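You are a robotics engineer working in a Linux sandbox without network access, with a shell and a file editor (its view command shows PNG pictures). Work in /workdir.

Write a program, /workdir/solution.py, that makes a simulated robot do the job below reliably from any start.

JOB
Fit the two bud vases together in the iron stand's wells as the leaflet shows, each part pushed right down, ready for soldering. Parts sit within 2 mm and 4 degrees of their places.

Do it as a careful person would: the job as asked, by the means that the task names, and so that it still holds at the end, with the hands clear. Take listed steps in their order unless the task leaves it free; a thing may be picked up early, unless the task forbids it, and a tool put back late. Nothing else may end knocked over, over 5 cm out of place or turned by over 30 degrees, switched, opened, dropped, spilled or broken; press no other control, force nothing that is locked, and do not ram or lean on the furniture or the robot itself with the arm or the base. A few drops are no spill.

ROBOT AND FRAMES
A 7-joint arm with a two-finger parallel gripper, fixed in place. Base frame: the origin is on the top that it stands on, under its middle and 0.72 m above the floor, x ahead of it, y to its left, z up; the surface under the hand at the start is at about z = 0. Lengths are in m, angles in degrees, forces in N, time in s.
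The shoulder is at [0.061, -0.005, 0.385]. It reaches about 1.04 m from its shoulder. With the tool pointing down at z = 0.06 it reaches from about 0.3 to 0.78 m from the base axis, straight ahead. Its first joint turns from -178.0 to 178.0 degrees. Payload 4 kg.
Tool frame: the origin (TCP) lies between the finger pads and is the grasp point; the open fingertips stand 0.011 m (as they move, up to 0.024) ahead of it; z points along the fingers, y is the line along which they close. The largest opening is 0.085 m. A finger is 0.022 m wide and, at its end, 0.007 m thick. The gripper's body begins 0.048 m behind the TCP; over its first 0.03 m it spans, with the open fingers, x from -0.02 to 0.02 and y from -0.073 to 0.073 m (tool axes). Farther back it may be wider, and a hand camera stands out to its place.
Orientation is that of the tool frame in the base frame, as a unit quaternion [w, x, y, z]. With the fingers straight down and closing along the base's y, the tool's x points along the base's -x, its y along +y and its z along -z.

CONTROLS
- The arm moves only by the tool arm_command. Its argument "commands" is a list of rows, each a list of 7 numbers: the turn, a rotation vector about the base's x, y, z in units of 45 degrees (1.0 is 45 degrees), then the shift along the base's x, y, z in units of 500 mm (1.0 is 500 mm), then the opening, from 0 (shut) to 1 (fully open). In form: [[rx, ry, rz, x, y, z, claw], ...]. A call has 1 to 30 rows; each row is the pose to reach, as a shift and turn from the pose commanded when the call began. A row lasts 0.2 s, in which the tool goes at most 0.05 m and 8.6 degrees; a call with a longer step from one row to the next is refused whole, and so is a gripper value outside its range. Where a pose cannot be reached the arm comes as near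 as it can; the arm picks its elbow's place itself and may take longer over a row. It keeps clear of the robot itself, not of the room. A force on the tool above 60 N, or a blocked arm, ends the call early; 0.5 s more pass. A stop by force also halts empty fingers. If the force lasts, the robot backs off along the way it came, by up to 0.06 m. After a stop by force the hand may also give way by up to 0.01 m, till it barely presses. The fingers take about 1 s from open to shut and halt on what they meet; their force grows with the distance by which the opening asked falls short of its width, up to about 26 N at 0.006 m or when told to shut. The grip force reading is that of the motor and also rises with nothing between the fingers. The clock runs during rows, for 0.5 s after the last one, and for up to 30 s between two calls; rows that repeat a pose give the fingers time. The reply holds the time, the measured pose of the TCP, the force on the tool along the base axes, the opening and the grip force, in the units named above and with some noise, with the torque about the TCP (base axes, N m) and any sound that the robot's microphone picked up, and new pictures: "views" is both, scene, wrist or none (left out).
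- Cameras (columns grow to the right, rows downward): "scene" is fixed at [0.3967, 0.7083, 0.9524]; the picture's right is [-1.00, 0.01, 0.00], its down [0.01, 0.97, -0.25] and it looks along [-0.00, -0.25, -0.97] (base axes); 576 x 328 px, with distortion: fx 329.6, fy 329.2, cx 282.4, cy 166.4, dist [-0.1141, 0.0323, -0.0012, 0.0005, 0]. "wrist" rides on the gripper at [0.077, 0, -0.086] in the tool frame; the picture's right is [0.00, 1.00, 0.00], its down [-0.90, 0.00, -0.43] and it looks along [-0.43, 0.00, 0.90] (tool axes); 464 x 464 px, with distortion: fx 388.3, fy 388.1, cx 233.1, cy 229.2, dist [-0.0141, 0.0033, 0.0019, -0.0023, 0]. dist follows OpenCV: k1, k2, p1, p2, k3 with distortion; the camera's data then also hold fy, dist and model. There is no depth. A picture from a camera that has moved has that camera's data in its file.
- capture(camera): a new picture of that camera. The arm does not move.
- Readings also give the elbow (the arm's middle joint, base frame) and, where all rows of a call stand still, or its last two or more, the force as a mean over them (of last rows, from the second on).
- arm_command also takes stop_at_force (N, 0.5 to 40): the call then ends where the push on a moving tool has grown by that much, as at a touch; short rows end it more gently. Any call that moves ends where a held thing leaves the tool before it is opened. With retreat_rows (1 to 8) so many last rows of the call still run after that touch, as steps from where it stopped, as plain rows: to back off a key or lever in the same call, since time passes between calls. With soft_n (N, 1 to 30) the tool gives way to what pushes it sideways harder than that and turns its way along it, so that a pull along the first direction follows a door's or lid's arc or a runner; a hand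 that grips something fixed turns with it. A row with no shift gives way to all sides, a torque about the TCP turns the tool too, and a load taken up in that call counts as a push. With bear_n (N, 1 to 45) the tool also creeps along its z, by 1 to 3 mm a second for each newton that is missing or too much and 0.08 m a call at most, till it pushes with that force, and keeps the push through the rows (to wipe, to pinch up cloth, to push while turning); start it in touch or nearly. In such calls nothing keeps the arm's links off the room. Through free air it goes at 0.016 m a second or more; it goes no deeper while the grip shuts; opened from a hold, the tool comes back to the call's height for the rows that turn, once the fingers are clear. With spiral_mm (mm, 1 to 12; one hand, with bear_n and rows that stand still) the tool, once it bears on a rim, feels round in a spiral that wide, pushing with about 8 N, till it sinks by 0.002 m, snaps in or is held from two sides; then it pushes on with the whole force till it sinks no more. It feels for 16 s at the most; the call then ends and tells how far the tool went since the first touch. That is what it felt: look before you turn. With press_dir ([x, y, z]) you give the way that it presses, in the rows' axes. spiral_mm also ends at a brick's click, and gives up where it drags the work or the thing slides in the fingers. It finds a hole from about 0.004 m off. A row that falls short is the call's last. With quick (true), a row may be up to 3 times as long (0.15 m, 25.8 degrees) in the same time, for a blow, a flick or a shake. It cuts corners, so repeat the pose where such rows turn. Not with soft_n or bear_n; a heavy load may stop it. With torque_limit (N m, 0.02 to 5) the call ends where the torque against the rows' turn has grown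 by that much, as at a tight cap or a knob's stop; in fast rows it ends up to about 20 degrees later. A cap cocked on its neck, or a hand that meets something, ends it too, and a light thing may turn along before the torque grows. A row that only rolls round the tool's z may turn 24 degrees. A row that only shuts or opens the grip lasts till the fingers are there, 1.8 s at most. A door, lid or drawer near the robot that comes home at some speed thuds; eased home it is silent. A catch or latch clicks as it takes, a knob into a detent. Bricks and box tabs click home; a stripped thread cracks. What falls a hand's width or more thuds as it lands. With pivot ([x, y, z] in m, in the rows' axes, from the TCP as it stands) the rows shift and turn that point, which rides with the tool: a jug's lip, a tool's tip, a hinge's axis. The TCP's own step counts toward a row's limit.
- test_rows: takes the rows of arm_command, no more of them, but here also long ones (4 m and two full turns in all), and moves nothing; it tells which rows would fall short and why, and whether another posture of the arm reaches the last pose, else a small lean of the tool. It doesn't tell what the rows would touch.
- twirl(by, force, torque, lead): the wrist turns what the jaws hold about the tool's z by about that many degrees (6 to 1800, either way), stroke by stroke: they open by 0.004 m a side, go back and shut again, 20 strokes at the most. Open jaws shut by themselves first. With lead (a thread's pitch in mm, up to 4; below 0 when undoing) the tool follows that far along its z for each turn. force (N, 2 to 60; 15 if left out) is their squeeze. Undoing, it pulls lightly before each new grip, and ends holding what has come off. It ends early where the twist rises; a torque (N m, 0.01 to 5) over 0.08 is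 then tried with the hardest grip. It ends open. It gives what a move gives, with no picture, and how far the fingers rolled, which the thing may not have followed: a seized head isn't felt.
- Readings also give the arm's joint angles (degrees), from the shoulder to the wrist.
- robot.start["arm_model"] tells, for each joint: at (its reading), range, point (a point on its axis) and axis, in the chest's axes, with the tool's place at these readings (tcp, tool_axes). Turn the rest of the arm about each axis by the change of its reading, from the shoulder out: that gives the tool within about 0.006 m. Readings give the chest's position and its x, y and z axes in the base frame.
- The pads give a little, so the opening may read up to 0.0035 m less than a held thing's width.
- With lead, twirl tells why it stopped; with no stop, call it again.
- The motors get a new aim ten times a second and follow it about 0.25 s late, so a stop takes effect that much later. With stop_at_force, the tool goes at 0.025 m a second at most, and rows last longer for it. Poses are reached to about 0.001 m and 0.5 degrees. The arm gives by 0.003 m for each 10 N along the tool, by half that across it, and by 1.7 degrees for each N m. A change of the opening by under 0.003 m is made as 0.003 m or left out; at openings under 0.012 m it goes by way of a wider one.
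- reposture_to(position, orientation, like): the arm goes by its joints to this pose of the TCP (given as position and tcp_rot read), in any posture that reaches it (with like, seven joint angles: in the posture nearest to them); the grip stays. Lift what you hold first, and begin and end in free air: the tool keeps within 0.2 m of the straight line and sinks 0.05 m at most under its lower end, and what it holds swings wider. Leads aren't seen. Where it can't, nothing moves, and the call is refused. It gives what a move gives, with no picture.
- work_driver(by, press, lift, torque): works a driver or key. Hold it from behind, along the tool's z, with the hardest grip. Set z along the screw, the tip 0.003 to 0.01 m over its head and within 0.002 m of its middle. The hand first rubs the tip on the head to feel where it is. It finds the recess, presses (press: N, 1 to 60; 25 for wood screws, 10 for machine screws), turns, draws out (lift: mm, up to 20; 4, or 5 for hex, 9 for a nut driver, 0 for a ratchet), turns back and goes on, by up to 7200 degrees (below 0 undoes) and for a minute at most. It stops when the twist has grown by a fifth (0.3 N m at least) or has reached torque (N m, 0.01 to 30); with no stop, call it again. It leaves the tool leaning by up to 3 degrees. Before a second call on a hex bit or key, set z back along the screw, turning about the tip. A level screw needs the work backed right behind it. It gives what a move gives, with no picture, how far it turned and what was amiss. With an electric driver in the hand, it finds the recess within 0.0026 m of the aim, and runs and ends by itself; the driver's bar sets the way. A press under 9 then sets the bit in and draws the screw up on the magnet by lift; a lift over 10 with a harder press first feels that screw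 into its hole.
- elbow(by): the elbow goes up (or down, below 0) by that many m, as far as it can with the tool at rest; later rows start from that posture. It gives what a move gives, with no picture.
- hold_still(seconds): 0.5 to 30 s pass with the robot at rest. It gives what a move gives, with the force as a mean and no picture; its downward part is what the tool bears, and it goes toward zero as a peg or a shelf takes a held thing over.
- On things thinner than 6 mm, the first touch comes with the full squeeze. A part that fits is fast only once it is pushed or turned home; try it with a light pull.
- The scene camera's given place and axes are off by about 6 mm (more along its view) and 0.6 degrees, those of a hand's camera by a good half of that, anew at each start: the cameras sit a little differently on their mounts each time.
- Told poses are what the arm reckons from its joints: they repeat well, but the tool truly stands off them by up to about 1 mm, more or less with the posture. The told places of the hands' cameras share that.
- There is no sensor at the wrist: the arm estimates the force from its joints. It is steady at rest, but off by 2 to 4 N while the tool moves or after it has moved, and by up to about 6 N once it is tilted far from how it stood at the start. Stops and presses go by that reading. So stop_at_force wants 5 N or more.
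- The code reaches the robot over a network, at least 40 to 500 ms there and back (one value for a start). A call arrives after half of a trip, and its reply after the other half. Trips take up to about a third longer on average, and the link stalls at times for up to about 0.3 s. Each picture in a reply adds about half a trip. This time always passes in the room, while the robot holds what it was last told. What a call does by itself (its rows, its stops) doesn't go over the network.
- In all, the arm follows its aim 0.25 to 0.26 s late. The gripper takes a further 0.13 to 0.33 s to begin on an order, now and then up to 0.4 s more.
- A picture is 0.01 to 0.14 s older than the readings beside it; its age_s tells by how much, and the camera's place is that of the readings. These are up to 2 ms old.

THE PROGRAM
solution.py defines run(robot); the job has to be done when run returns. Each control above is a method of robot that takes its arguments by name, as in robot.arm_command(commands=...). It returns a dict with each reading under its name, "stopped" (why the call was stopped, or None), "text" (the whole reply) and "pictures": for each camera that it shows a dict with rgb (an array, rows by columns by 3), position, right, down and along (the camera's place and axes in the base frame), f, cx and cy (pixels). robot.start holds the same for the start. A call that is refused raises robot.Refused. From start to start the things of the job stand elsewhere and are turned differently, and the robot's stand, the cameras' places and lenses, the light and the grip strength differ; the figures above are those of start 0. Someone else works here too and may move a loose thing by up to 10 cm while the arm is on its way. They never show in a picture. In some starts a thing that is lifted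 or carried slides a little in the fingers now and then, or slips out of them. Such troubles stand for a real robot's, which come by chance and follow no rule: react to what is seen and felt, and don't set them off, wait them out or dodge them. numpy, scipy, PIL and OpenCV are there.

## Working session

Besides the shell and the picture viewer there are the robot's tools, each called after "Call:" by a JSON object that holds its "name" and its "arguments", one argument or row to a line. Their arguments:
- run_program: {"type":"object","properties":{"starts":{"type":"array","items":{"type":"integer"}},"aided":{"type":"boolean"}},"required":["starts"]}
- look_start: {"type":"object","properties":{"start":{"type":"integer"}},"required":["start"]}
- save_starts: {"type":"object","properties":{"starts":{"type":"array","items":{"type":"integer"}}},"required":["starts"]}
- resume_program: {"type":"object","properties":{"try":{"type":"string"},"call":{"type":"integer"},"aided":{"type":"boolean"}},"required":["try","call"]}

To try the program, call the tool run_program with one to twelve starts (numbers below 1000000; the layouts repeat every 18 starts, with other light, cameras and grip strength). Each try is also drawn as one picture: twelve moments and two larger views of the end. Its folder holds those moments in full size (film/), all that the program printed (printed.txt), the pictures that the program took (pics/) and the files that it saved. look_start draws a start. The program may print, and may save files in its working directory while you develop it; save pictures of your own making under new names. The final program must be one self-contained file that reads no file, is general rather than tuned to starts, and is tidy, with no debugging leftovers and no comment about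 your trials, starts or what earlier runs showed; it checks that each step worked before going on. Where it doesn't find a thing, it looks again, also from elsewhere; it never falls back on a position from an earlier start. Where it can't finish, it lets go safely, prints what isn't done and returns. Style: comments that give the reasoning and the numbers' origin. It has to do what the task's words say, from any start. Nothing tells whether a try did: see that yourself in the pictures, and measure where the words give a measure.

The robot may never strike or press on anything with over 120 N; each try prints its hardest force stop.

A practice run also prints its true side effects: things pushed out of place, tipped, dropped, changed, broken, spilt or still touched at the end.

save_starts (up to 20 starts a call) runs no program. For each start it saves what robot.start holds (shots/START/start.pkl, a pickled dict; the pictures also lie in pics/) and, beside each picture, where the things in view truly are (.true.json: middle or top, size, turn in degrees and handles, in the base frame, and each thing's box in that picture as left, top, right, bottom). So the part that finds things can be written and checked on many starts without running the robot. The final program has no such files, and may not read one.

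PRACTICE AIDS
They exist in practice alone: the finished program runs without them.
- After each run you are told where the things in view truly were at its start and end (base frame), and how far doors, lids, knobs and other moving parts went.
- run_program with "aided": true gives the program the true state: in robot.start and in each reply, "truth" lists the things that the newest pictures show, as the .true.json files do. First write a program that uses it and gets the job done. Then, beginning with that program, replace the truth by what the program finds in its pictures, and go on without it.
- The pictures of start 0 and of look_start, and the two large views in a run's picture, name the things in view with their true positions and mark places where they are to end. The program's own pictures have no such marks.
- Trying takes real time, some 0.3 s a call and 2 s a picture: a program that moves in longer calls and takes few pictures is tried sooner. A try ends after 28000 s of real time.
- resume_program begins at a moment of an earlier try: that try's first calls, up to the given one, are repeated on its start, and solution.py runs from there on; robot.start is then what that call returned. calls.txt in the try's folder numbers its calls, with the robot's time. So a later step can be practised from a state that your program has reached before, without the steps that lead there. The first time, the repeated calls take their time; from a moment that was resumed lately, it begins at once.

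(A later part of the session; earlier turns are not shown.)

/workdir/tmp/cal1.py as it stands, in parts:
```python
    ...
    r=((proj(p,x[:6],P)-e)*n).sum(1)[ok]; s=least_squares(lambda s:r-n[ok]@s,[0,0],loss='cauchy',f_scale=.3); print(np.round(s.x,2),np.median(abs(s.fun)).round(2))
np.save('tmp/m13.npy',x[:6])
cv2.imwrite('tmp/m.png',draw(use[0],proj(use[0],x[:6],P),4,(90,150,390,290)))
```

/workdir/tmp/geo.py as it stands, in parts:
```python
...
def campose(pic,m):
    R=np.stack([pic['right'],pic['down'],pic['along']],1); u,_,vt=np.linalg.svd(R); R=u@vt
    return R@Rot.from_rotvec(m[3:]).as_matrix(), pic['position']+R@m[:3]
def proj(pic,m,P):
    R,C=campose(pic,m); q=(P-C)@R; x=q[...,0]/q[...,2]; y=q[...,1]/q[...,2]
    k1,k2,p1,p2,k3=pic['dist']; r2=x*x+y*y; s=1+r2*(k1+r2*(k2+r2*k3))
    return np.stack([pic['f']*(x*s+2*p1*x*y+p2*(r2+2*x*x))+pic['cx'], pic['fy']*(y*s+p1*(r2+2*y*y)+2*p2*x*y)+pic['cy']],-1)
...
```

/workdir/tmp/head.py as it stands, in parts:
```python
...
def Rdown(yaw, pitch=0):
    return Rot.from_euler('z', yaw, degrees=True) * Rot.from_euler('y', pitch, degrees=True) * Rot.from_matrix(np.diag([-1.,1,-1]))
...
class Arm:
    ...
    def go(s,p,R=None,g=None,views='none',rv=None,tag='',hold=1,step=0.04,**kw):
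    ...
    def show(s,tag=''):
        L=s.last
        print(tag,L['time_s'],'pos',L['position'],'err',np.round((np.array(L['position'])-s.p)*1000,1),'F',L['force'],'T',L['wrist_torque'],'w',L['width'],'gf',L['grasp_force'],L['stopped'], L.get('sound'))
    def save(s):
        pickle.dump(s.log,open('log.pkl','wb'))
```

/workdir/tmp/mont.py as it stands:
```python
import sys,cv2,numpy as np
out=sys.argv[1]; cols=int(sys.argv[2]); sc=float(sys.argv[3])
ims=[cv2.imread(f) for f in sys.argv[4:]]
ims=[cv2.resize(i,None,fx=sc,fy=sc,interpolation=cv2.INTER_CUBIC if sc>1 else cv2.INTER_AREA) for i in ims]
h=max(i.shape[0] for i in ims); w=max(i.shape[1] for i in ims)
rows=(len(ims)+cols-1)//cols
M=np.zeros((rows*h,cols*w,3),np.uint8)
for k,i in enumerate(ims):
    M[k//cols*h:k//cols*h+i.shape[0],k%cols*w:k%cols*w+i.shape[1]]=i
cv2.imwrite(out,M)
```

View /workdir/tmp/m.png

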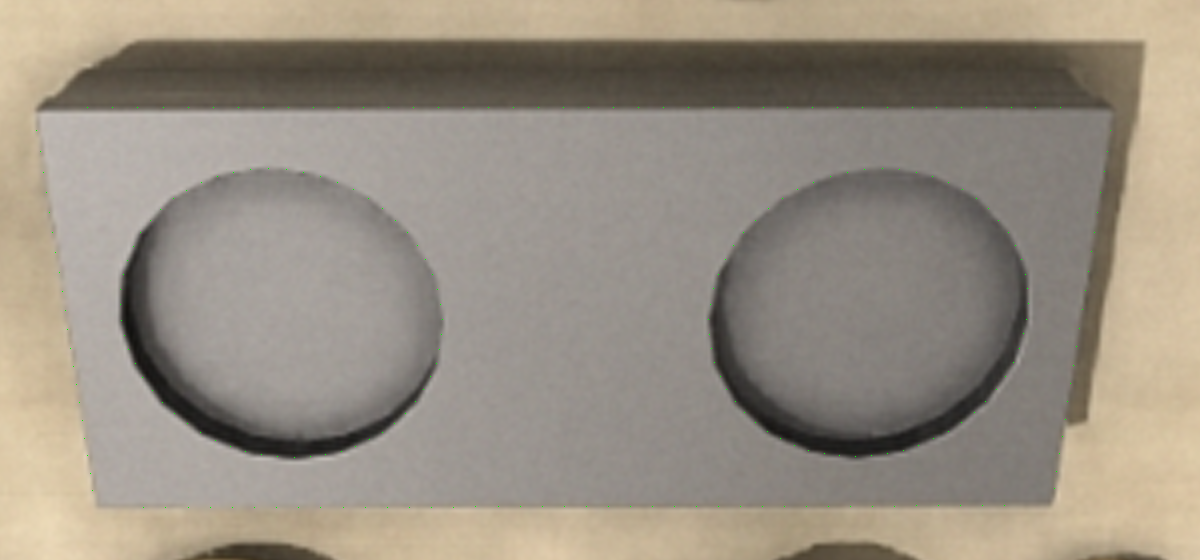

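```bash
cd /workdir; cat > tmp/a.py <<'EOF'
import sys; sys.path.insert(0,'tmp')
from geo import *
np.set_printoptions(suppress=True,linewidth=200)
L=pickle.load(open('runs/004_start13/log.pkl','rb'))
def one(l):
    p=l['pictures']['wrist']; q=l['tcp_rot']; R=Rot.from_quat([q[1],q[2],q[3],q[0]]).as_matrix()
    Rc=np.stack([p['right'],p['down'],p['along']],1)
    a=np.radians(25.5);M=np.array([[0,-np.cos(a),-np.sin(a)],[1,0,0],[0,-np.sin(a),np.cos(a)]])
    R2=Rc@M.T
    print(np.round(l['position'],3),np.round(Rot.from_matrix(R).as_euler('zyx',degrees=True)),'off base',np.round(1e3*(p['position']-l['position']-R2@[0.077,0,-0.086]),2),'rot',np.round(Rot.from_matrix(R2@R.T).as_rotvec(degrees=True),2),p['age_s'])
for t,l in L:
    if l['pictures']: one(l)
print()
for i in range(18): one(pickle.load(open(f'shots/{i}/start.pkl','rb')))
print(L[3][1]['text'], L[3][1].keys())
EOF
python3 tmp/a.py
```

```text
[0.536 0.135 0.164] [  0.  -0. 180.] off base [0.44 0.6  0.44] rot [ 0.04 -0.01 -0.05] 0.084
[0.51  0.161 0.165] [ -90.    0. -180.] off base [0.69 0.66 0.17] rot [ 0.09 -0.02 -0.02] 0.099
[0.537 0.135 0.164] [  -0.   -0. -180.] off base [0.67 0.68 0.6 ] rot [ 0.08  0.04 -0.11] 0.1
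[0.511 0.108 0.164] [  90.    0. -180.] off base [0.73 0.81 0.69] rot [0.06 0.05 0.02] 0.082
[0.553 0.264 0.165] [   0.    0. -180.] off base [0.66 0.63 0.65] rot [ 0.06  0.08 -0.04] 0.077
[0.574 0.264 0.117] [   0.  -25. -180.] off base [0.88 0.47 0.6 ] rot [ 0.04  0.02 -0.06] 0.085
[0.587 0.264 0.114] [   0.  -30. -180.] off base [0.67 0.58 0.57] rot [-0.   -0.05 -0.1 ] 0.079
[0.587 0.36  0.161] [   0.   10. -180.] off base [0.34 0.49 0.55] rot [ 0.03 -0.03 -0.08] 0.094
[0.608 0.36  0.112] [   0.  -15. -180.] off base [0.73 0.68 0.62] rot [ 0.08  0.09 -0.02] 0.095
[0.612 0.359 0.112] [   0.  -17. -180.] off base [0.67 0.66 0.68] rot [ 0.01 -0.02 -0.14] 0.089
[0.497 0.32  0.176] [   0.   23. -180.] off base [0.83 0.74 0.67] rot [-0.01  0.05 -0.09] 0.094
[0.519 0.32  0.127] [  -0.   -2. -180.] off base [0.59 0.72 0.3 ] rot [ 0.02 -0.   -0.1 ] 0.108
[0.551 0.111 0.158] [  -0.   23. -180.] off base [0.71 0.88 0.49] rot [ 0.01  0.02 -0.08] 0.077
[0.573 0.111 0.11 ] [   0.   -2. -180.] off base [0.93 0.61 0.76] rot [-0.01 -0.03 -0.06] 0.081
[0.611 0.111 0.102] [   0.  -17. -180.] off base [0.6  0.63 0.85] rot [ 0.11  0.09 -0.03] 0.082
[ 0.563 -0.061  0.196] [  0.  23. 180.] off base [0.77 0.52 0.56] rot [ 0.08  0.03 -0.09] 0.104
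[ 0.585 -0.061  0.147] [  0.  -2. 180.] off base [0.67 0.89 0.61] rot [ 0.09  0.01 -0.06] 0.081
[ 0.642 -0.06   0.163] [  -0.  -12. -180.] off base [0.83 0.56 0.76] rot [ 0.04 -0.06 -0.15] 0.086
[ 0.406 -0.048  0.179] [  -0.   23. -180.] off base [0.46 0.75 0.46] rot [-0.    0.03 -0.12] 0.078
[ 0.381 -0.096  0.131] [  90.    0. -178.] off base [0.68 0.76 0.57] rot [ 0.04  0.   -0.03] 0.087
[ 0.38  -0.133  0.124] [  90.    0. -163.] off base [1.3  0.74 0.66] rot [ 0.12  0.03 -0.11] 0.088

[0.489 0.237 0.27 ] [-180.    0. -180.] off base [-0.43  1.29  0.28] rot [ 0.    0.02 -0.03] 0.044
[0.023 0.459 0.315] [-180.    0. -180.] off base [-0.56 -1.05  0.76] rot [0.04 0.04 0.03] 0.047
[0.54  0.065 0.316] [ 180.    0. -180.] off base [ 0.31 -1.54  0.89] rot [-0.02 -0.03 -0.01] 0.042
[0.106 0.507 0.317] [ 180.    0. -180.] off base [-0.79  0.96  0.7 ] rot [ 0.08 -0.    0.03] 0.022
[0.523 0.149 0.261] [ 180.    0. -180.] off base [-0.67 -1.04  0.72] rot [-0.04  0.1  -0.02] 0.122
[0.478 0.126 0.255] [180.  -0. 180.] off base [ 1.03 -0.58  0.66] rot [-0.02  0.06  0.01] 0.045
[0.431 0.097 0.258] [ 180.    0. -180.] off base [0.64 0.95 0.56] rot [ 0.04  0.04 -0.08] 0.032
[0.445 0.192 0.316] [ 180.    0. -180.] off base [-1.17  0.09  0.51] rot [ 0.02 -0.09 -0.03] 0.041
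[0.276 0.335 0.362] [ 180.    0. -180.] off base [-0.8   0.01  0.42] rot [-0.02  0.06  0.02] 0.021
[ 0.49  -0.234  0.316] [ 180.    0. -180.] off base [-0.88  0.98  0.43] rot [0.05 0.05 0.01] 0.116
[ 0.507 -0.125  0.301] [180.   0. 180.] off base [ 0.77 -0.87  0.15] rot [-0.06 -0.04 -0.03] 0.043
[0.13  0.415 0.34 ] [-180.    0. -180.] off base [ 1.02 -1.51  0.82] rot [-0.09 -0.01 -0.03] 0.016
[0.341 0.324 0.275] [ 180.    0. -180.] off base [-1.09 -0.59  0.33] rot [-0.01  0.13 -0.14] 0.125
[ 0.465 -0.014  0.359] [ 180.    0. -180.] off base [1.12 0.29 0.62] rot [ 0.11  0.1  -0.13] 0.083
[0.498 0.278 0.311] [ 180.    0. -180.] off base [ 0.37 -1.7   0.85] rot [-0.06 -0.04 -0.01] 0.03
[0.054 0.431 0.351] [ 180.    0. -180.] off base [0.07 1.15 0.58] rot [ 0.04  0.02 -0.16] 0.041
[0.452 0.089 0.36 ] [ 180.    0. -180.] off base [-0.2   1.14  0.49] rot [ 0.07  0.05 -0.05] 0.024
[0.499 0.1   0.314] [ 180.    0. -180.] off base [ 1.09 -0.2   0.49] rot [0.1  0.05 0.01] 0.083
time_s: 11.0
position: [0.5361, 0.1353, 0.1642]
tcp_rot: [0.001, 1.0, -0.001, -0.001]
force: [2.0, -1.7, 1.0]
mean force: [1.89, -1.33, 0.61]
wrist_torque: [0.32, 0.39, -0.05]
width: 0.0852
grasp_force: 0.1
joint angles: [-5.6, 47.3, -35.7, 93.9, 34.1, 50.2, -43.9]
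elbow: [0.365, -0.0358, 0.673]
joints allow a turn about the tool's z of: [210.0, -240.0]
chest position: [0.0001, 0.0, 0.3847]
chest axes: [[1.0, 0.0, 0.0], [0.0, 1.0, 0.0], [0.0, 0.0, 1.0]] dict_keys(['stopped', 'text', 'time_s', 'position', 'tcp_rot', 'force', 'mean force', 'wrist_torque', 'width', 'grasp_force', 'joint angles', 'elbow', "joints allow a turn about the tool's z of", 'chest position', 'chest axes', 'pictures'])
```

```bash
cd /workdir; cat > tmp/a.py <<'EOF'
import sys; sys.path.insert(0,'tmp')
from geo import *
L=pickle.load(open('runs/004_start13/log.pkl','rb'))
pics=[l['pictures']['wrist'] for t,l in L if l['pictures']]
m=np.load('tmp/m13.npy')
def rect(pic,xy,H,W=32,sc=7):
    R,C=campose(pic,m); c=np.array([xy[0]+.0005,xy[1]+.001,0.012]); d=C-c; d[2]=0; d/=np.linalg.norm(d); u=np.array([-d[1],d[0],0])
    uu,zz=np.meshgrid(np.arange(-W*sc,W*sc)/sc,np.arange((H+12)*sc,-20*sc,-1)/sc)
    P=c+uu[...,None]*u*1e-3+zz[...,None]*np.array([0,0,1e-3])
    uv=proj(pic,m,P).astype(np.float32)
    im=cv2.remap(pic['rgb'][:,:,::-1],uv[...,0],uv[...,1],cv2.INTER_CUBIC)
    im=(255*(im/255.)**0.7).astype(np.uint8)
    for z in range(0,H+10,10):
        y=(H+12-z)*sc; cv2.line(im,(0,y),(15,y),(0,0,255),1); cv2.line(im,(W*sc-3,y),(W*sc+3,y),(0,0,255),1); cv2.putText(im,str(z),(16,y+4),0,.4,(0,0,255))
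    print(np.degrees(np.arctan2(C[2]-.035,np.linalg.norm((C-c)[:2]))))
    return im
a=[rect(pics[6],(0.526,0.264),50),rect(pics[6],(0.53,0.321),50,20),rect(pics[20],(0.424,-0.046),50),rect(pics[6],(0.44,0.275),50)]
b=[rect(pics[14],(0.429,0.099),50),rect(pics[9],(0.585,0.36),50),rect(pics[14],(0.584,0.112),50,20),rect(pics[14],(0.429,0.199),50)]
cv2.imwrite('tmp/m.png',np.vstack([np.hstack(a),np.hstack(b)]))
EOF
python3 tmp/a.py
```

```text
33.704186092591144
32.89270444922189
37.62307873120493
23.860179532032284
24.16658680185625
47.18992263286661
45.16996260943483
23.226959900470835
```

View /workdir/tmp/m.png

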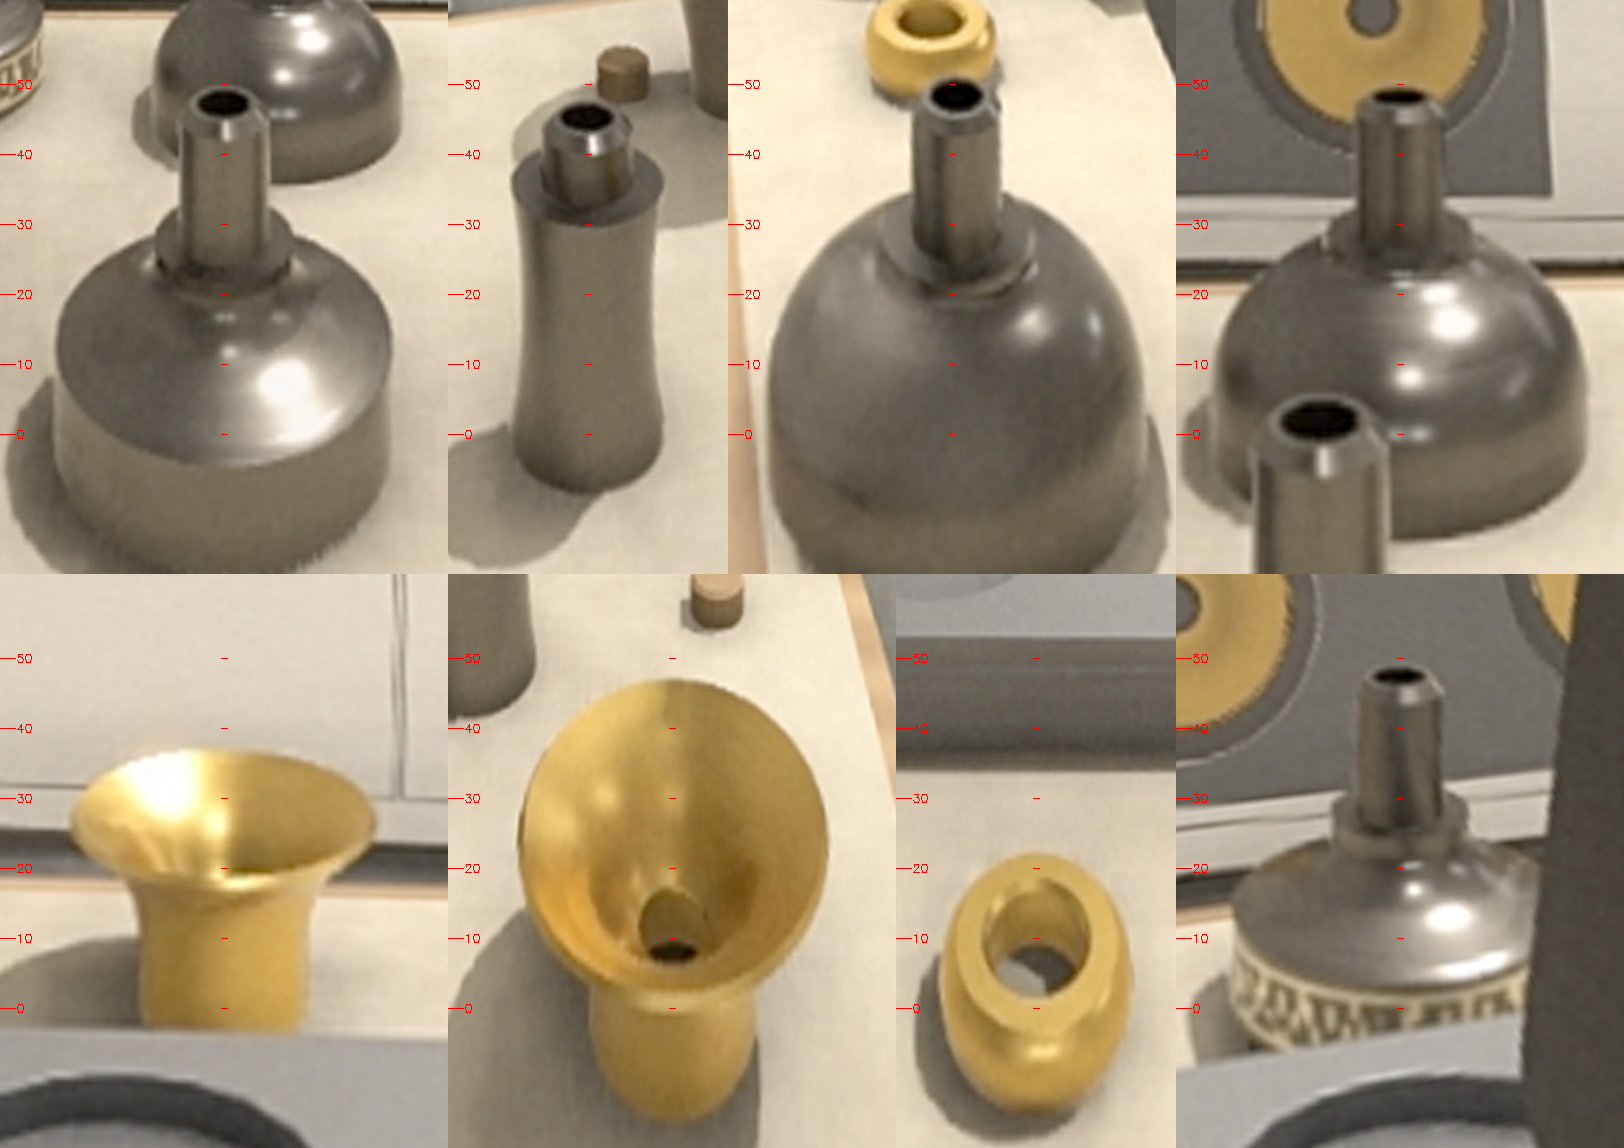

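```bash
cd /workdir; cat tmp/head.py > solution.py; cat >> solution.py <<'EOF'
def tip(w): 
    s=(w/2-0.0059)/0.057
    return 0.024-0.057*(1-np.sqrt(1-s*s))
def sync(a):
    a.p=np.array(a.last['position'])
def exact(a,p,**kw):
    a.go(p,hold=2)
    for i in range(2):
        e=np.array(p)-a.last['position']
        if np.abs(e).max()<0.0003: break
        a.go(a.p+e,hold=1)
        print('   corr',np.round(e*1e3,1),'->',np.round((np.array(p)-a.last['position'])*1e3,1))
    a.p=np.array(p,float)
def run(robot):
    a=Arm(robot)
    a.go([0.55,0.135,0.33])
    a.go(a.p,Rdown(-90)); a.go(a.p,Rdown(-180))
    well=np.array([0.51,0.09])
    # name, xy, grip dia, tip height in the part, guess of seat z, engage
    S=[('foot',(0.526,0.264),0.0126,0.029,0.028,0.006),
       ('bead',(0.584,0.112),0.027,0.002,0.055,0.020),
       ('belly',(0.596,-0.06),0.054,0.058,0.065,0.010),
       ('shoulder',(0.424,-0.046),0.0126,0.030,0.141,0.009),
       ('bead',(0.575,0.015),0.027,0.002,0.169,0.020),
       ('neck',(0.509,-0.043),0.021,0.015,0.179,0.010),
       ('mouth',(0.585,0.36),0.044,0.016,0.215,0.009)]
    for name,xy,d,th,seat,eng in S:
        print('=====',name)
        off=th+tip(d)
        op=min(1,(d+0.02)/0.085)
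        a.go([*xy,max(a.p[2],0.2)],g=op)
        exact(a,[*xy,0.012+off+0.06]); a.go(a.p,views='wrist',tag=name+' above')
        exact(a,[*xy,0.012+off]); a.show('at')
        a.go(a.p,g=0,hold=3,views='wrist',tag=name+' grip'); a.show('grip')
        a.go([*xy,max(0.13,seat+eng+0.04)+off]); a.show('lift')
        a.go([*well,a.p[2]],views='wrist',tag=name+' carry')
        exact(a,[*well,seat+eng+0.004+off]); a.go(a.p,views='wrist',hold=2,tag=name+' hover'); a.show('hover')
        z0=a.p[2]
        for k in range(1,40):
            a.go([*well,z0-0.002*k],hold=1)
            L=a.last; print('  cmd %.1f  z %.1f'%((a.p[2]-off)*1e3,(L['position'][2]-off)*1e3),np.round((np.array(L['position'][:2])-well)*1e3,1),L['force'],L['wrist_torque'],L['width'],L['stopped'],[l for l in L['text'].split('\n') if 'sound' in l or 'hear' in l])
            if abs(L['force'][2])>28 or L['stopped']: break
        a.go(a.p,views='wrist',tag=name+' pushed')
        a.go([*well,a.last['position'][2]],hold=2); a.show('relax')
        a.go(a.p,g=op,hold=3); a.show('open')
        a.go([*well,a.p[2]+0.08],views='both',tag=name+' done')
        print([ (t['name'],t['centre'],t['tilt'],t['foot_top_z']) for t in a.last['truth'] if 'tilt' in t and np.hypot(*(t['centre'][:2]-well))<0.02])
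    a.save()
EOF
```

```text
(no output)
```

Call:
{"name": "run_program", "arguments": {
  "starts": [13],
  "aided": true
}}

```text
start 13: the program ran to its end; ended at 394 s after 273 calls; force stops 0; side effects: none; picture: runs/005_start13/film.png
truly, at the start (base frame, m): vase foot middle [0.429, 0.199, 0.036], turned 140.0 degrees; vase foot middle [0.526, 0.264, 0.036], turned -156.0 degrees; brass bead middle [0.575, 0.015, 0.017], turned -154.0 degrees; brass bead middle [0.438, 0.038, 0.017], turned 91.0 degrees; engraved belly middle [0.596, -0.06, 0.055], turned 28.0 degrees; engraved belly middle [0.451, 0.386, 0.055], turned -134.0 degrees; vase shoulder middle [0.424, -0.046, 0.036], turned 20.0 degrees; vase shoulder middle [0.44, 0.275, 0.036], turned 90.0 degrees; brass bead middle [0.584, 0.112, 0.017], turned -13.0 degrees; brass bead middle [0.59, 0.177, 0.017], turned 0.0 degrees; vase neck middle [0.509, -0.043, 0.035], turned 7.0 degrees; vase neck middle [0.53, 0.321, 0.035], turned 100.0 degrees; flared mouth middle [0.429, 0.099, 0.026], turned 162.0 degrees; flared mouth middle [0.585, 0.36, 0.026], turned 90.0 degrees; bud vase leaflet middle [0.264, 0.131, 0.133], turned 87.0 degrees; iron soldering stand middle [0.51, 0.135, 0.023], turned 90.0 degrees
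truly, at the end (base frame, m): vase foot middle [0.43, 0.199, 0.036], turned 140.0 degrees; vase foot middle [0.512, 0.091, 0.052], turned -158.0 degrees; brass bead middle [0.513, 0.091, 0.178], turned -160.0 degrees; brass bead middle [0.439, 0.038, 0.017], turned 91.0 degrees; engraved belly middle [0.513, 0.091, 0.108], turned 25.0 degrees; engraved belly middle [0.451, 0.386, 0.055], turned -134.0 degrees; vase shoulder middle [0.513, 0.091, 0.168], turned 17.0 degrees; vase shoulder middle [0.44, 0.275, 0.036], turned 90.0 degrees; brass bead middle [0.591, 0.177, 0.017], turned 0.0 degrees; vase neck middle [0.513, 0.091, 0.205], turned 11.0 degrees; vase neck middle [0.53, 0.321, 0.035], turned 100.0 degrees; flared mouth middle [0.43, 0.099, 0.026], turned 162.0 degrees; flared mouth middle [0.512, 0.091, 0.233], turned 89.0 degrees; iron soldering stand middle [0.512, 0.136, 0.023], turned 90.0 degrees; vase parts board middle [0.511, 0.135, 0.01], turned 90.0 degrees; bud vase leaflet middle [0.264, 0.131, 0.133], turned 87.0 degrees
.0  z 218.7 [1.5 0.7] [1.2, -2.6, 12.2] [0.25, 0.27, 0.02] 0.0428 None []
  cmd 210.0  z 218.6 [2.1 0.9] [1.4, -2.9, 15.7] [0.25, 0.32, 0.09] 0.0428 None []
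  cmd 208.0  z 218.5 [2.6 1. ] [0.5, -2.0, 19.2] [0.08, 0.16, 0.03] 0.0428 None []
  cmd 206.0  z 218.5 [3. 1.] [1.7, -2.1, 22.5] [0.03, 0.36, 0.04] 0.0428 None []
  cmd 204.0  z 217.8 [3.4 1.5] [2.0, -1.2, 24.6] [0.03, 0.36, 0.05] 0.0428 None []
  cmd 202.0  z 215.9 [3.5 1.1] [1.3, -0.8, 25.3] [-0.03, 0.35, 0.04] 0.0428 None []
  cmd 200.0  z 213.9 [3.6 1.9] [0.3, 0.3, 26.2] [-0.08, 0.2, 0.04] 0.0432 None []
  cmd 198.0  z 212.0 [3.3 1.5] [1.3, -0.6, 26.1] [-0.05, 0.33, 0.0] 0.0432 None []
  cmd 196.0  z 209.9 [3.9 1.4] [0.7, -1.0, 25.2] [0.11, 0.22, 0.1] 0.0428 None []
  cmd 194.0  z 207.7 [3.4 1. ] [0.1, -1.1, 25.3] [0.09, 0.1, 0.05] 0.0428 None []
  cmd 192.0  z 205.4 [3.2 1.6] [2.1, -1.2, 25.2] [0.09, 0.4, -0.01] 0.0428 None []
  cmd 190.0  z 203.2 [3.4 1.2] [2.8, -1.0, 25.5] [0.14, 0.56, 0.07] 0.0428 None []
  cmd 188.0  z 201.5 [3.5 1.8] [1.8, -1.1, 25.9] [0.16, 0.32, 0.03] 0.0428 None []
  cmd 186.0  z 186.8 [-0.1  0. ] [0.9, -0.6, 2.4] [0.13, 0.12, 0.06] 0.0416 None []
  cmd 184.0  z 186.7 [0.5 0.1] [0.5, -0.4, 6.4] [0.11, 0.14, 0.03] 0.0416 None []
  cmd 182.0  z 186.8 [1.1 0.2] [0.9, -0.9, 8.8] [0.16, 0.25, 0.02] 0.0416 None []
  cmd 180.0  z 186.8 [1.4 0.4] [0.4, -1.1, 12.7] [0.16, 0.3, 0.01] 0.0416 None []
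  cmd 178.0  z 184.2 [1.8 1.2] [-0.4, -0.6, 12.2] [0.12, 0.12, 0.02] 0.0393 None []
  cmd 176.0  z 184.2 [1.9 1.3] [-0.2, -0.9, 17.1] [0.1, 0.3, 0.0] 0.0396 None []
  cmd 174.0  z 184.2 [2.3 1.1] [-0.4, -0.6, 18.9] [0.11, 0.34, 0.01] 0.0396 None []
  cmd 172.0  z 183.9 [2.8 1.2] [-0.8, -0.5, 24.6] [0.02, 0.4, 0.06] 0.0396 None []
  cmd 170.0  z 183.9 [2.9 1.1] [-1.0, -0.4, 26.4] [0.02, 0.41, 0.06] 0.0396 None []
  cmd 168.0  z 184.0 [3.5 1.3] [-1.7, -1.6, 29.9] [0.1, 0.46, 0.07] 0.0396 None []
relax 389.6 pos [0.5101, 0.0906, 0.2221] err [0.1 0.6 0.5] F [2.5, -1.8, 0.4] T [0.27, 0.32, 0.09] w 0.0396 gf 22.6 None None
open 391.8 pos [0.5101, 0.0906, 0.222] err [0.1 0.6 0.4] F [2.0, -1.7, -1.1] T [0.25, 0.36, 0.09] w 0.064 gf 0.1 None None
[('vase foot', [0.512, 0.091, 0.052], 0, [0.028, 0.075]), ('brass bead', [0.513, 0.091, 0.178], 0, [0.173, 0.183]), ('engraved belly', [0.513, 0.091, 0.108], 0, [0.066, 0.151]), ('vase shoulder', [0.513, 0.091, 0.168], 0, [0.144, 0.192]), ('vase neck', [0.513, 0.091, 0.205], 0, [0.183, 0.228]), ('flared mouth', [0.512, 0.091, 0.233], 0, [0.219, 0.247])]
```

```bash
cd /workdir; grep -v "^\[(" runs/005_start13/printed.txt | sed 's/None//g; s/\[\]//; s/pos \[[^]]*\]//; s/, /,/g' | awk '/=====/{n=0} /cmd/{n++; if(n>17 && n%3) next} {print}' | cut -c1-120 | head -190;  grep "^\[(" runs/005_start13/printed.txt | head -3
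```

```text
===== foot
   corr [0.3 0.3 0.2] -> [-0.4  0.  -0. ]
   corr [-0.4  0.  -0. ] -> [-0.5  0.  -0.2]
   corr [ 0.3  0.5 -0.2] -> [-0.4 -0.6 -0.4]
   corr [-0.4 -0.6 -0.4] -> [0.4 0.5 0.7]
at 21.0  err [-0.4 -0.5 -0.7] F [1.9,-0.6,0.6] T [0.11,0.3,0.1] w 0.0331 gf 0.1  
grip 23.2  err [-0.4 -0.3 -0.7] F [1.4,-0.8,0.7] T [0.22,0.23,0.1] w 0.0127 gf 36.8  
lift 25.0  err [ 0.  -0.1 -0.1] F [1.4,-0.6,-0.5] T [0.13,0.29,-0.05] w 0.0127 gf 36.9  
   corr [ 0.3 -0.1  0.4] -> [ 0.2 -0.1  0.3]
hover 31.6  err [-0.2  0.1 -0.3] F [1.7,-0.5,1.3] T [0.12,0.48,-0.04] w 0.0127 gf 36.2  
  cmd 36.0  z 35.7 [0.3 0.2] [2.1,-0.8,0.2] [0.21,0.46,-0.08] 0.0127  
  cmd 34.0  z 33.7 [0.5 0. ] [2.1,-0.1,-0.8] [0.03,0.38,0.01] 0.0127  
  cmd 32.0  z 31.5 [ 0.3 -0.3] [0.7,-0.7,-0.2] [0.16,0.13,0.1] 0.0127  
  cmd 30.0  z 30.4 [ 0.4 -0.1] [2.0,-1.2,0.0] [0.2,0.38,0.01] 0.0127  
  cmd 28.0  z 28.0 [0.2 0. ] [2.2,-0.9,0.6] [0.03,0.34,0.14] 0.0127  
  cmd 26.0  z 27.6 [ 0.3 -0.1] [1.4,-1.2,3.9] [0.0,0.28,0.12] 0.0127  
  cmd 24.0  z 27.6 [0.4 0. ] [0.1,-1.6,8.7] [0.06,0.3,0.08] 0.0127  
  cmd 22.0  z 27.5 [0.4 0. ] [-1.3,-1.9,13.2] [-0.02,0.35,0.15] 0.0127  
  cmd 20.0  z 27.5 [0.4 0. ] [-2.5,-2.2,17.4] [0.0,0.39,0.09] 0.0127  
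  cmd 18.0  z 26.9 [ 0.7 -0.2] [-3.2,-2.2,20.5] [0.04,0.4,0.01] 0.0127  
  cmd 16.0  z 26.9 [ 0.8 -0.1] [-4.3,-2.4,23.6] [0.02,0.42,0.05] 0.0127  
  cmd 14.0  z 26.9 [ 0.8 -0.1] [-3.7,-2.5,27.3] [0.07,0.48,0.06] 0.0127  
  cmd 12.0  z 26.9 [ 0.9 -0.1] [-4.9,-2.9,31.5] [0.06,0.49,0.06] 0.0127  
relax 50.5  err [0.3 0.1 0.1] F [1.8,-0.8,2.8] T [-0.07,0.22,0.01] w 0.0127 gf 37.2  
open 52.8  err [0.3 0.1 0.1] F [1.5,-0.3,2.1] T [0.0,0.26,-0.02] w 0.0328 gf 0.0  
===== bead
   corr [ 0.5 -0.3  0.2] -> [-0.8  0.4  0.2]
   corr [-0.8  0.4  0.2] -> [ 0.3 -0.4 -1. ]
   corr [ 0.2 -0.1 -0.3] -> [ 0.3 -0.1 -0.3]
   corr [ 0.3 -0.1 -0.3] -> [ 0.3 -0.1 -0.3]
at 65.8  err [-0.3  0.1  0.3] F [0.8,-1.1,1.2] T [0.03,0.11,0.14] w 0.0468 gf 0.1  
grip 68.3  err [ 0.4  0.  -0.4] F [0.8,-0.4,2.3] T [-0.01,0.17,0.06] w 0.026 gf 36.7  
lift 70.1  err [ 0.7 -0.1  0.3] F [1.9,0.7,0.6] T [0.03,0.32,0.01] w 0.026 gf 36.2  
   corr [-0.9  0.   0.3] -> [0.1 0.4 0.1]
   corr [0.1 0.4 0.1] -> [ 0.4 -0.9 -0.7]
hover 77.1  err [-0.5  0.8  0.6] F [1.5,-1.1,0.7] T [0.2,0.26,0.11] w 0.026 gf 37.1  
  cmd 77.0  z 76.9 [-0.3  0.6] [1.0,0.7,1.1] [-0.02,0.33,0.05] 0.026  
  cmd 75.0  z 74.9 [-0.2  0.4] [1.8,0.1,1.1] [0.01,0.35,0.05] 0.026  
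  cmd 73.0  z 73.9 [-0.1  0.6] [1.3,-1.5,1.3] [0.24,0.34,0.12] 0.026  
  cmd 71.0  z 71.6 [-0.2  0.5] [1.9,-0.4,-0.1] [0.07,0.42,0.0] 0.026  
  cmd 69.0  z 69.4 [-0.2  0.5] [1.7,0.1,-0.1] [0.04,0.29,0.0] 0.026  
  cmd 67.0  z 67.4 [-0.3  0.5] [0.9,-1.2,1.2] [0.15,0.2,-0.06] 0.026  
  cmd 65.0  z 65.3 [-0.1  0.3] [1.7,-1.1,2.7] [0.22,0.31,0.04] 0.026  
  cmd 63.0  z 63.1 [-0.2  0.5] [0.5,-0.9,1.4] [0.19,0.25,0.09] 0.026  
  cmd 61.0  z 61.1 [-0.2  0.5] [0.8,-1.4,0.7] [0.28,0.21,0.1] 0.026  
  cmd 59.0  z 58.8 [0.  0.5] [1.1,-0.3,1.5] [0.18,0.16,0.12] 0.026  
  cmd 57.0  z 57.3 [-0.1  0.2] [2.1,-1.0,1.5] [-0.06,0.3,0.01] 0.026  
  cmd 55.0  z 55.3 [0.3 0. ] [1.5,-0.1,2.0] [-0.09,0.16,-0.04] 0.026  
  cmd 53.0  z 55.3 [0.3 0.1] [0.4,-0.4,5.7] [-0.09,0.19,-0.04] 0.026  
  cmd 51.0  z 55.2 [0.4 0.1] [-0.7,-0.6,10.0] [-0.1,0.24,-0.04] 0.026  
  cmd 49.0  z 55.2 [0.4 0.1] [-0.6,-0.8,13.7] [-0.09,0.22,-0.03] 0.026  
  cmd 47.0  z 55.1 [0.5 0.2] [-1.6,-1.0,17.7] [-0.09,0.22,-0.02] 0.026  
  cmd 45.0  z 53.8 [0.6 0.7] [-1.9,-0.5,18.3] [-0.12,0.23,0.09] 0.026  
  cmd 43.0  z 52.0 [1.  0.5] [-2.1,-1.0,18.8] [-0.01,0.16,0.12] 0.026  
  cmd 37.0  z 46.2 [2.  0.5] [-0.2,-2.3,18.7] [0.26,0.3,0.09] 0.026  
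  cmd 31.0  z 45.6 [2.4 0.6] [-1.8,-2.7,28.6] [0.17,0.37,0.05] 0.026  
relax 109.8  err [0.9 0.2 0.5] F [4.2,-1.6,2.0] T [0.19,0.3,0.0] w 0.026 gf 36.4  
open 112.0  err [-0.6  0.2  0.3] F [0.6,-0.8,1.2] T [0.25,0.15,0.03] w 0.0468 gf 0.1  
===== belly
   corr [ 0.4 -0.7 -0.2] -> [ 0.   0.3 -0.4]
   corr [ 0.   0.3 -0.4] -> [0.2 0.3 0.8]
   corr [0.1 0.5 0.5] -> [ 0.2 -0.9  0.3]
   corr [ 0.2 -0.9  0.3] -> [-0.3  1.  -0.7]
at 125.6  err [ 0.3 -1.   0.7] F [1.3,-0.7,0.7] T [0.12,0.31,-0.04] w 0.074 gf 0.1  
grip 127.8  err [ 0.4 -0.7  0.9] F [0.8,-0.8,3.0] T [0.1,0.37,-0.05] w 0.0532 gf 36.2  
lift 129.6  err [ 0.6 -1.   0.6] F [1.6,-0.4,-0.5] T [0.11,0.4,-0.04] w 0.0532 gf 36.7  
   corr [ 0.1  1.  -0.2] -> [-0.7 -0.1 -0. ]
   corr [-0.7 -0.1 -0. ] -> [0.4 0.  0.2]
hover 137.3  err [-0.4  0.1 -0.3] F [1.8,-0.9,-0.6] T [0.19,0.32,0.12] w 0.0532 gf 36.3  
  cmd 77.0  z 77.2 [-0.5 -0.1] [1.5,-0.7,-0.5] [0.2,0.26,0.02] 0.0532  
  cmd 75.0  z 75.0 [-0.2  0.2] [1.8,0.4,-0.1] [-0.01,0.25,-0.01] 0.0532  
  cmd 73.0  z 73.2 [-0.1 -0.1] [0.5,-1.7,0.1] [0.38,0.16,0.17] 0.0532  
  cmd 71.0  z 71.4 [-0.4 -0.2] [1.0,-2.0,0.5] [0.26,0.21,0.22] 0.0532  
  cmd 69.0  z 68.8 [-0.2 -0.1] [0.9,-1.1,0.6] [0.16,0.26,0.15] 0.0532  
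  cmd 67.0  z 67.2 [-0.1  0.7] [0.7,0.4,-0.6] [-0.01,0.25,0.07] 0.0532  
  cmd 65.0  z 67.1 [0.  0.3] [0.6,0.2,2.9] [-0.04,0.29,0.06] 0.0532  
  cmd 63.0  z 67.1 [0.2 0.5] [-0.2,0.0,7.1] [-0.07,0.36,0.05] 0.0532  
  cmd 61.0  z 67.0 [0.4 0.7] [-1.3,-0.3,11.5] [-0.13,0.43,0.06] 0.0532  
  cmd 59.0  z 66.8 [0.6 0.6] [-1.0,-0.5,15.1] [-0.13,0.4,0.06] 0.0532  
  cmd 57.0  z 66.7 [0.9 1. ] [-2.0,-0.7,18.7] [-0.14,0.33,0.09] 0.0532  
  cmd 55.0  z 66.6 [1.9 1.2] [-3.2,-1.2,22.7] [-0.1,0.27,0.11] 0.0532  
  cmd 53.0  z 66.0 [2.3 1.3] [-1.6,-1.8,26.4] [0.01,0.34,0.17] 0.0532  
  cmd 51.0  z 65.0 [2.8 1.1] [-0.2,-1.3,27.2] [0.09,0.5,0.07] 0.0532  
  cmd 49.0  z 63.1 [3.  1.5] [-0.3,-2.8,27.1] [0.21,0.39,0.0] 0.0532  
  cmd 47.0  z 61.4 [3.1 1.4] [-0.5,-0.7,26.1] [0.0,0.33,0.0] 0.0532  
  cmd 45.0  z 58.8 [3.1 1.5] [-0.5,-1.5,25.9] [0.05,0.38,-0.02] 0.0532  
  cmd 43.0  z 56.8 [3.3 1.2] [-0.2,-0.2,26.4] [-0.09,0.4,0.03] 0.0528  
  cmd 37.0  z 50.5 [4.1 1.3] [-1.2,-2.2,25.3] [0.05,0.08,0.07] 0.0528  
  cmd 31.0  z 44.8 [3.9 1.4] [0.2,-1.4,26.4] [0.03,0.25,0.07] 0.0536  
  cmd 25.0  z 34.1 [1.7 1.1] [-0.4,-0.9,17.8] [0.22,0.55,0.19] 0.056  
  cmd 19.0  z 33.8 [2.3 1.3] [-3.2,-1.5,30.6] [0.15,0.72,0.14] 0.056  
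relax 177.2  err [-0.5  0.9  0.6] F [2.1,0.8,2.4] T [0.05,0.17,0.16] w 0.056 gf 29.9  
open 179.3  err [-0.6  0.9  0.6] F [0.8,1.3,1.5] T [-0.14,0.26,0.18] w 0.074 gf 0.1  
===== shoulder
   corr [ 0.6 -0.8 -0.2] -> [-0.6  0.6 -0.4]
   corr [-0.6  0.6 -0.4] -> [ 0.5 -0.4  0.6]
   corr [0.5 0.  0.4] -> [0.4 0.  0.2]
   corr [0.4 0.  0.2] -> [-0.7 -0.3  0.4]
at 192.6  err [ 0.7  0.3 -0.4] F [1.2,-1.3,1.1] T [0.24,0.24,0.06] w 0.0331 gf 0.1  
grip 194.9  err [0.6 0.1 0.8] F [0.7,-0.3,1.8] T [0.02,0.15,0.06] w 0.0127 gf 36.7  
lift 197.1  err [0.3 0.7 0.6] F [1.4,-1.1,-0.1] T [0.22,0.2,-0.01] w 0.0127 gf 36.7  
hover 202.1  err [-0.1  0.1  0.1] F [1.2,-1.7,1.1] T [0.17,0.22,-0.01] w 0.0127 gf 36.6  
  cmd 152.0  z 152.4 [0.8 0.3] [1.4,-2.6,0.4] [0.26,0.22,0.08] 0.0127  
  cmd 150.0  z 150.0 [0.6 0.4] [0.1,-1.3,1.1] [0.0,0.07,0.11] 0.0127  
  cmd 148.0  z 147.8 [0.9 0.3] [0.8,0.0,-0.1] [-0.02,0.24,0.13] 0.0127  
  cmd 146.0  z 145.7 [0.8 0.4] [1.4,-1.3,1.0] [0.25,0.29,0.03] 0.0127  
  cmd 144.0  z 144.7 [0.7 0.2] [1.4,-1.9,1.5] [0.23,0.32,0.09] 0.0127  
  cmd 142.0  z 144.7 [1.  0.3] [0.6,-2.2,6.4] [0.22,0.42,0.1] 0.0127  
  cmd 140.0  z 144.7 [1.3 0.5] [0.4,-0.9,10.1] [0.01,0.37,0.11] 0.0127  
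  cmd 138.0  z 144.6 [1.6 0.7] [0.0,-1.1,14.0] [0.0,0.39,0.11] 0.0127  
  cmd 136.0  z 144.6 [2.7 1. ] [-0.3,-0.9,17.0] [-0.07,0.3,0.06] 0.0127  
  cmd 134.0  z 144.1 [3.5 1.4] [0.8,-0.6,20.3] [-0.16,0.29,0.04] 0.0127  
  cmd 132.0  z 143.1 [3.9 1.6] [1.0,-1.6,21.8] [-0.1,0.27,0.04] 0.0127  
  cmd 130.0  z 143.0 [3.8 1.2] [0.8,-1.1,25.7] [-0.08,0.33,0.02] 0.0127  
  cmd 128.0  z 142.9 [3.9 1.6] [-0.5,-1.2,27.6] [-0.16,0.18,0.0] 0.0127  
  cmd 126.0  z 142.8 [4.4 1.3] [-1.1,-1.0,31.4] [-0.15,0.21,0.0] 0.0127  
relax 222.3  err [0.7 0.5 0.5] F [3.0,-0.7,2.0] T [0.09,0.25,0.11] w 0.0127 gf 36.9  
open 224.3  err [0.7 0.4 0.5] F [1.9,-0.1,0.5] T [-0.06,0.38,0.03] w 0.0328 gf 0.0  
===== bead
   corr [-0.7 -0.2 -0.1] -> [ 0.2  0.  -0.2]
at 234.3  err [ 0.2 -0.1 -0.1] F [0.2,-0.4,0.5] T [0.01,-0.02,-0.05] w 0.0476 gf 0.1  
grip 236.7  err [0.3 0.  0.2] F [0.4,-0.3,0.8] T [0.03,-0.01,-0.05] w 0.0268 gf 37.5  
lift 239.1  err [-0.3 -0.2  0.9] F [0.6,-1.6,0.5] T [0.34,0.11,-0.04] w 0.0268 gf 36.3  
hover 243.7  err [-0.1  0.1  0.3] F [1.1,-1.5,1.2] T [0.22,0.21,0.0] w 0.0268 gf 36.9  
  cmd 191.0  z 191.0 [-0.2  0.1] [1.1,-1.3,1.3] [0.12,0.04,0.12] 0.0268  
  cmd 189.0  z 189.1 [-0.2  0.3] [1.2,-0.4,0.4] [0.12,0.18,0.03] 0.0268  
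  cmd 187.0  z 186.8 [-0.1 -0.1] [1.5,-1.6,0.4] [0.24,0.24,-0.07] 0.0268  
  cmd 185.0  z 185.4 [0.  0.1] [1.9,-0.7,1.1] [0.09,0.27,0.08] 0.0268  
  cmd 183.0  z 183.3 [-0.2  0.1] [2.3,0.2,0.4] [-0.02,0.4,0.07] 0.0268  
  cmd 181.0  z 181.0 [0.  0.3] [1.6,0.1,0.6] [0.02,0.25,0.04] 0.0268  
  cmd 179.0  z 179.1 [0.1 0.3] [0.7,-0.2,-0.1] [0.03,0.08,0.09] 0.0268  
  cmd 177.0  z 176.7 [-0.1  0.4] [2.9,-1.2,0.1] [0.13,0.4,0.07] 0.0268  
  cmd 175.0  z 174.7 [-0.1  0.1] [1.5,-0.6,0.4] [0.08,0.16,0.05] 0.0268  
  cmd 173.0  z 173.4 [0.3 0.4] [1.8,0.8,2.7] [-0.08,0.11,0.04] 0.0268  
  cmd 171.0  z 173.4 [0.5 0.5] [1.1,-0.2,5.2] [0.0,0.13,0.07] 0.0268  
  cmd 169.0  z 173.3 [0.4 0.5] [1.0,-0.4,8.9] [-0.02,0.08,0.08] 0.0268  
  cmd 167.0  z 173.3 [0.8 0.6] [0.4,-0.7,12.8] [-0.04,0.1,0.09] 0.0268  
  cmd 165.0  z 173.0 [1.6 0.9] [-0.1,-1.6,16.3] [0.06,0.16,0.03] 0.0268  
  cmd 163.0  z 172.2 [2.1 0.6] [-0.5,-1.5,17.4] [0.17,0.03,0.0] 0.0268  
  cmd 161.0  z 170.5 [2.5 0.9] [0.8,-1.3,18.2] [0.11,0.2,0.1] 0.0268  
  cmd 159.0  z 167.9 [1.9 0.9] [0.9,0.4,18.6] [0.07,0.25,0.18] 0.0264  
  cmd 157.0  z 167.5 [2.4 0.9] [0.6,0.3,20.5] [0.14,0.26,0.2] 0.0264  
  cmd 151.0  z 166.9 [3.4 1. ] [-0.1,0.2,31.6] [0.07,0.33,0.22] 0.0264  
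relax 272.7  err [0.2 0.  1. ] F [2.0,-2.1,2.8] T [0.29,0.21,0.04] w 0.0264 gf 36.6  
open 274.7  err [-0.1  0.2  0.1] F [1.6,-0.1,1.2] T [0.01,0.28,-0.01] w 0.0472 gf 0.1  
===== neck
   corr [ 0.5  0.  -0.2] -> [-0.7 -0.2 -0.2]
   corr [-0.7 -0.2 -0.2] -> [ 0.4 -0.1 -0.1]
at 285.9  err [-0.2 -0.2 -0.1] F [2.1,-0.5,0.8] T [0.07,0.38,0.11] w 0.0412 gf 0.0  
grip 288.2  err [-0.1 -0.2  0.2] F [2.0,-0.5,1.2] T [0.05,0.39,0.11] w 0.02 gf 36.7  
lift 290.5  err [-0.9 -0.1  0.6] F [1.0,-0.9,0.8] T [0.11,0.21,-0.08] w 0.02 gf 37.1  
   corr [0.6 0.1 0. ] -> [-0.5 -0.2  0.5]
   corr [-0.5 -0.2  0.5] -> [-0.5 -0.1  0.3]
hover 297.9  err [ 0.5  0.2 -0.4] F [1.3,-0.3,1.0] T [-0.03,0.08,0.08] w 0.02 gf 36.3  
  cmd 191.0  z 192.1 [-0.5 -0.1] [1.8,-1.0,1.4] [0.12,0.28,-0.02] 0.02  
  cmd 189.0  z 191.8 [0.1 0.3] [1.9,-1.4,4.5] [0.12,0.29,0.09] 0.02  
  cmd 187.0  z 191.8 [1.1 0.3] [1.0,-0.8,9.7] [0.07,0.13,0.01] 0.02  
  cmd 185.0  z 191.8 [1.6 0.4] [1.0,-1.4,14.0] [0.26,0.14,0.08] 0.02  
  cmd 183.0  z 191.8 [1.9 0. ] [0.2,-1.2,15.8] [0.24,0.06,0.08] 0.02  
  cmd 181.0  z 182.5 [-0.2 -0.9] [1.6,-2.3,3.8] [0.4,0.29,0.01] 0.02  
  cmd 179.0  z 182.4 [ 0.2 -0.4] [1.3,-1.6,7.6] [0.29,0.34,0.0] 0.02  
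  cmd 177.0  z 182.1 [0.5 0.1] [0.6,-0.7,11.2] [0.17,0.21,-0.11] 0.02  
  cmd 175.0  z 182.0 [1.  0.3] [0.2,-0.9,14.8] [0.14,0.2,-0.09] 0.02  
  cmd 173.0  z 181.8 [1.7 0.9] [-0.5,-0.7,19.9] [0.11,0.09,-0.03] 0.02  
  cmd 171.0  z 181.7 [2.2 0.9] [0.2,-0.8,22.5] [0.09,0.25,-0.01] 0.02  
  cmd 169.0  z 181.9 [2.8 0.8] [0.8,-1.5,24.7] [0.16,0.39,0.01] 0.02  
  cmd 167.0  z 180.3 [3.6 0.6] [2.4,-1.1,26.4] [0.12,0.52,-0.06] 0.02  
  cmd 165.0  z 178.8 [3.6 0.8] [1.7,-1.5,27.3] [0.18,0.45,0.03] 0.02  
  cmd 163.0  z 177.8 [3.8 0.9] [-0.1,-1.7,28.2] [0.1,0.21,0.08] 0.02  
relax 319.3  err [-0.5  0.1  0.9] F [1.5,-0.9,4.4] T [0.25,0.12,0.04] w 0.02 gf 36.9  
open 321.5  err [-0.6  0.   0.1] F [1.7,0.0,1.0] T [-0.01,0.25,0.02] w 0.0408 gf 0.1  
===== mouth
   corr [ 0.8  0.  -0. ] -> [-0.3  0.1 -0. ]
   corr [-0.3  0.1 -0. ] -> [-0.4  0.1 -0.1]
   corr [-0.5  0.6 -0.3] -> [ 0.5 -0.5 -0.6]
   corr [ 0.5 -0.5 -0.6] -> [-0.7  0.6  0.8]
at 336.0  err [ 0.7 -0.6 -0.8] F [1.8,-1.1,1.8] T [0.21,0.27,0.06] w 0.0636 gf 0.1  
grip 338.2  err [ 0.7 -0.5 -0.3] F [1.7,-1.0,2.2] T [0.2,0.26,0.06] w 0.0428 gf 34.1  
lift 340.8  err [-0.2 -0.1 -0.2] F [1.1,-0.1,0.6] T [0.1,0.2,-0.03] w 0.0428 gf 33.5  
   corr [0.  0.2 0.6] -> [0.  0.1 0.4]
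   corr [0.  0.1 0.4] -> [ 0.2 -0.1 -0.3]
hover 348.8  err [-0.3  0.1  0.2] F [1.2,-0.3,-0.1] T [-0.12,0.31,-0.01] w 0.0428 gf 34.0  
  cmd 226.0  z 226.2 [-0.2 -0.1] [1.0,0.2,1.2] [-0.04,0.23,0.01] 0.0428  
  cmd 224.0  z 224.6 [0.1 0.1] [1.3,-0.4,1.3] [0.04,0.22,0.06] 0.0428  
  cmd 222.0  z 222.4 [0.2 0.1] [1.1,-0.3,2.2] [0.02,0.19,-0.03] 0.0428  
  cmd 220.0  z 220.0 [0.4 0.2] [2.7,-0.7,1.4] [0.14,0.33,-0.03] 0.0428  
  cmd 218.0  z 218.9 [0.4 0.2] [0.8,-1.9,2.1] [0.29,0.15,0.02] 0.0428  
  cmd 216.0  z 218.9 [0.6 0.3] [0.5,-2.0,4.8] [0.29,0.18,0.01] 0.0428  
  cmd 214.0  z 218.8 [1.2 0.6] [1.3,-2.3,8.4] [0.24,0.27,0.01] 0.0428  
  cmd 212.0  z 218.7 [1.5 0.7] [1.2,-2.6,12.2] [0.25,0.27,0.02] 0.0428  
[('vase foot', [0.51, 0.09, 0.052], 0, [0.028, 0.075])]
[('vase foot', [0.51, 0.091, 0.052], 0, [0.028, 0.075]), ('brass bead', [0.51, 0.09, 0.061], 0, [0.056, 0.066])]
[('vase foot', [0.511, 0.091, 0.052], 0, [0.028, 0.075]), ('engraved belly', [0.51, 0.091, 0.109], 0, [0.066, 0.151]), ('brass bead', [0.51, 0.091, 0.061], 0, [0.056, 0.066])]
```

```bash
cd /workdir; cat > tmp/a.py <<'EOF'
import sys; sys.path.insert(0,'tmp')
from geo import *
L=pickle.load(open('runs/005_start13/log.pkl','rb'))
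P=[(t,l['pictures']['wrist']['rgb']) for t,l in L if l['pictures']]
P=P[:24]+P[30:]
rows=[]
for s in ('grip','carry','hover'):
    rows.append(np.hstack([im[130:464,90:380] for t,im in P if t.endswith(s)]))
cv2.imwrite('tmp/m.png',np.vstack(rows)[:,:,::-1])
print(set(k for t,l in L for k in l))
EOF
python3 tmp/a.py; python3 tmp/mont.py tmp/m2.png 2 1 $(ls runs/005_start13/film/* | sed -n '4p;8p;11p;13p'); ls runs/005_start13/film/
```

```text
{'text', 'width', 'pictures', 'grasp_force', 'force', 'chest axes', 'joint angles', 'stopped', "joints allow a turn about the tool's z of", 'wrist_torque', 'position', 'time_s', 'tcp_rot', 'chest position', 'truth', 'mean force', 'elbow'}
00_0s.png
01_23s.png
02_47s.png
03_70s.png
04_93s.png
05_114s.png
06_142s.png
07_177s.png
08_213s.png
09_276s.png
10_341s.png
11_394s.png
```

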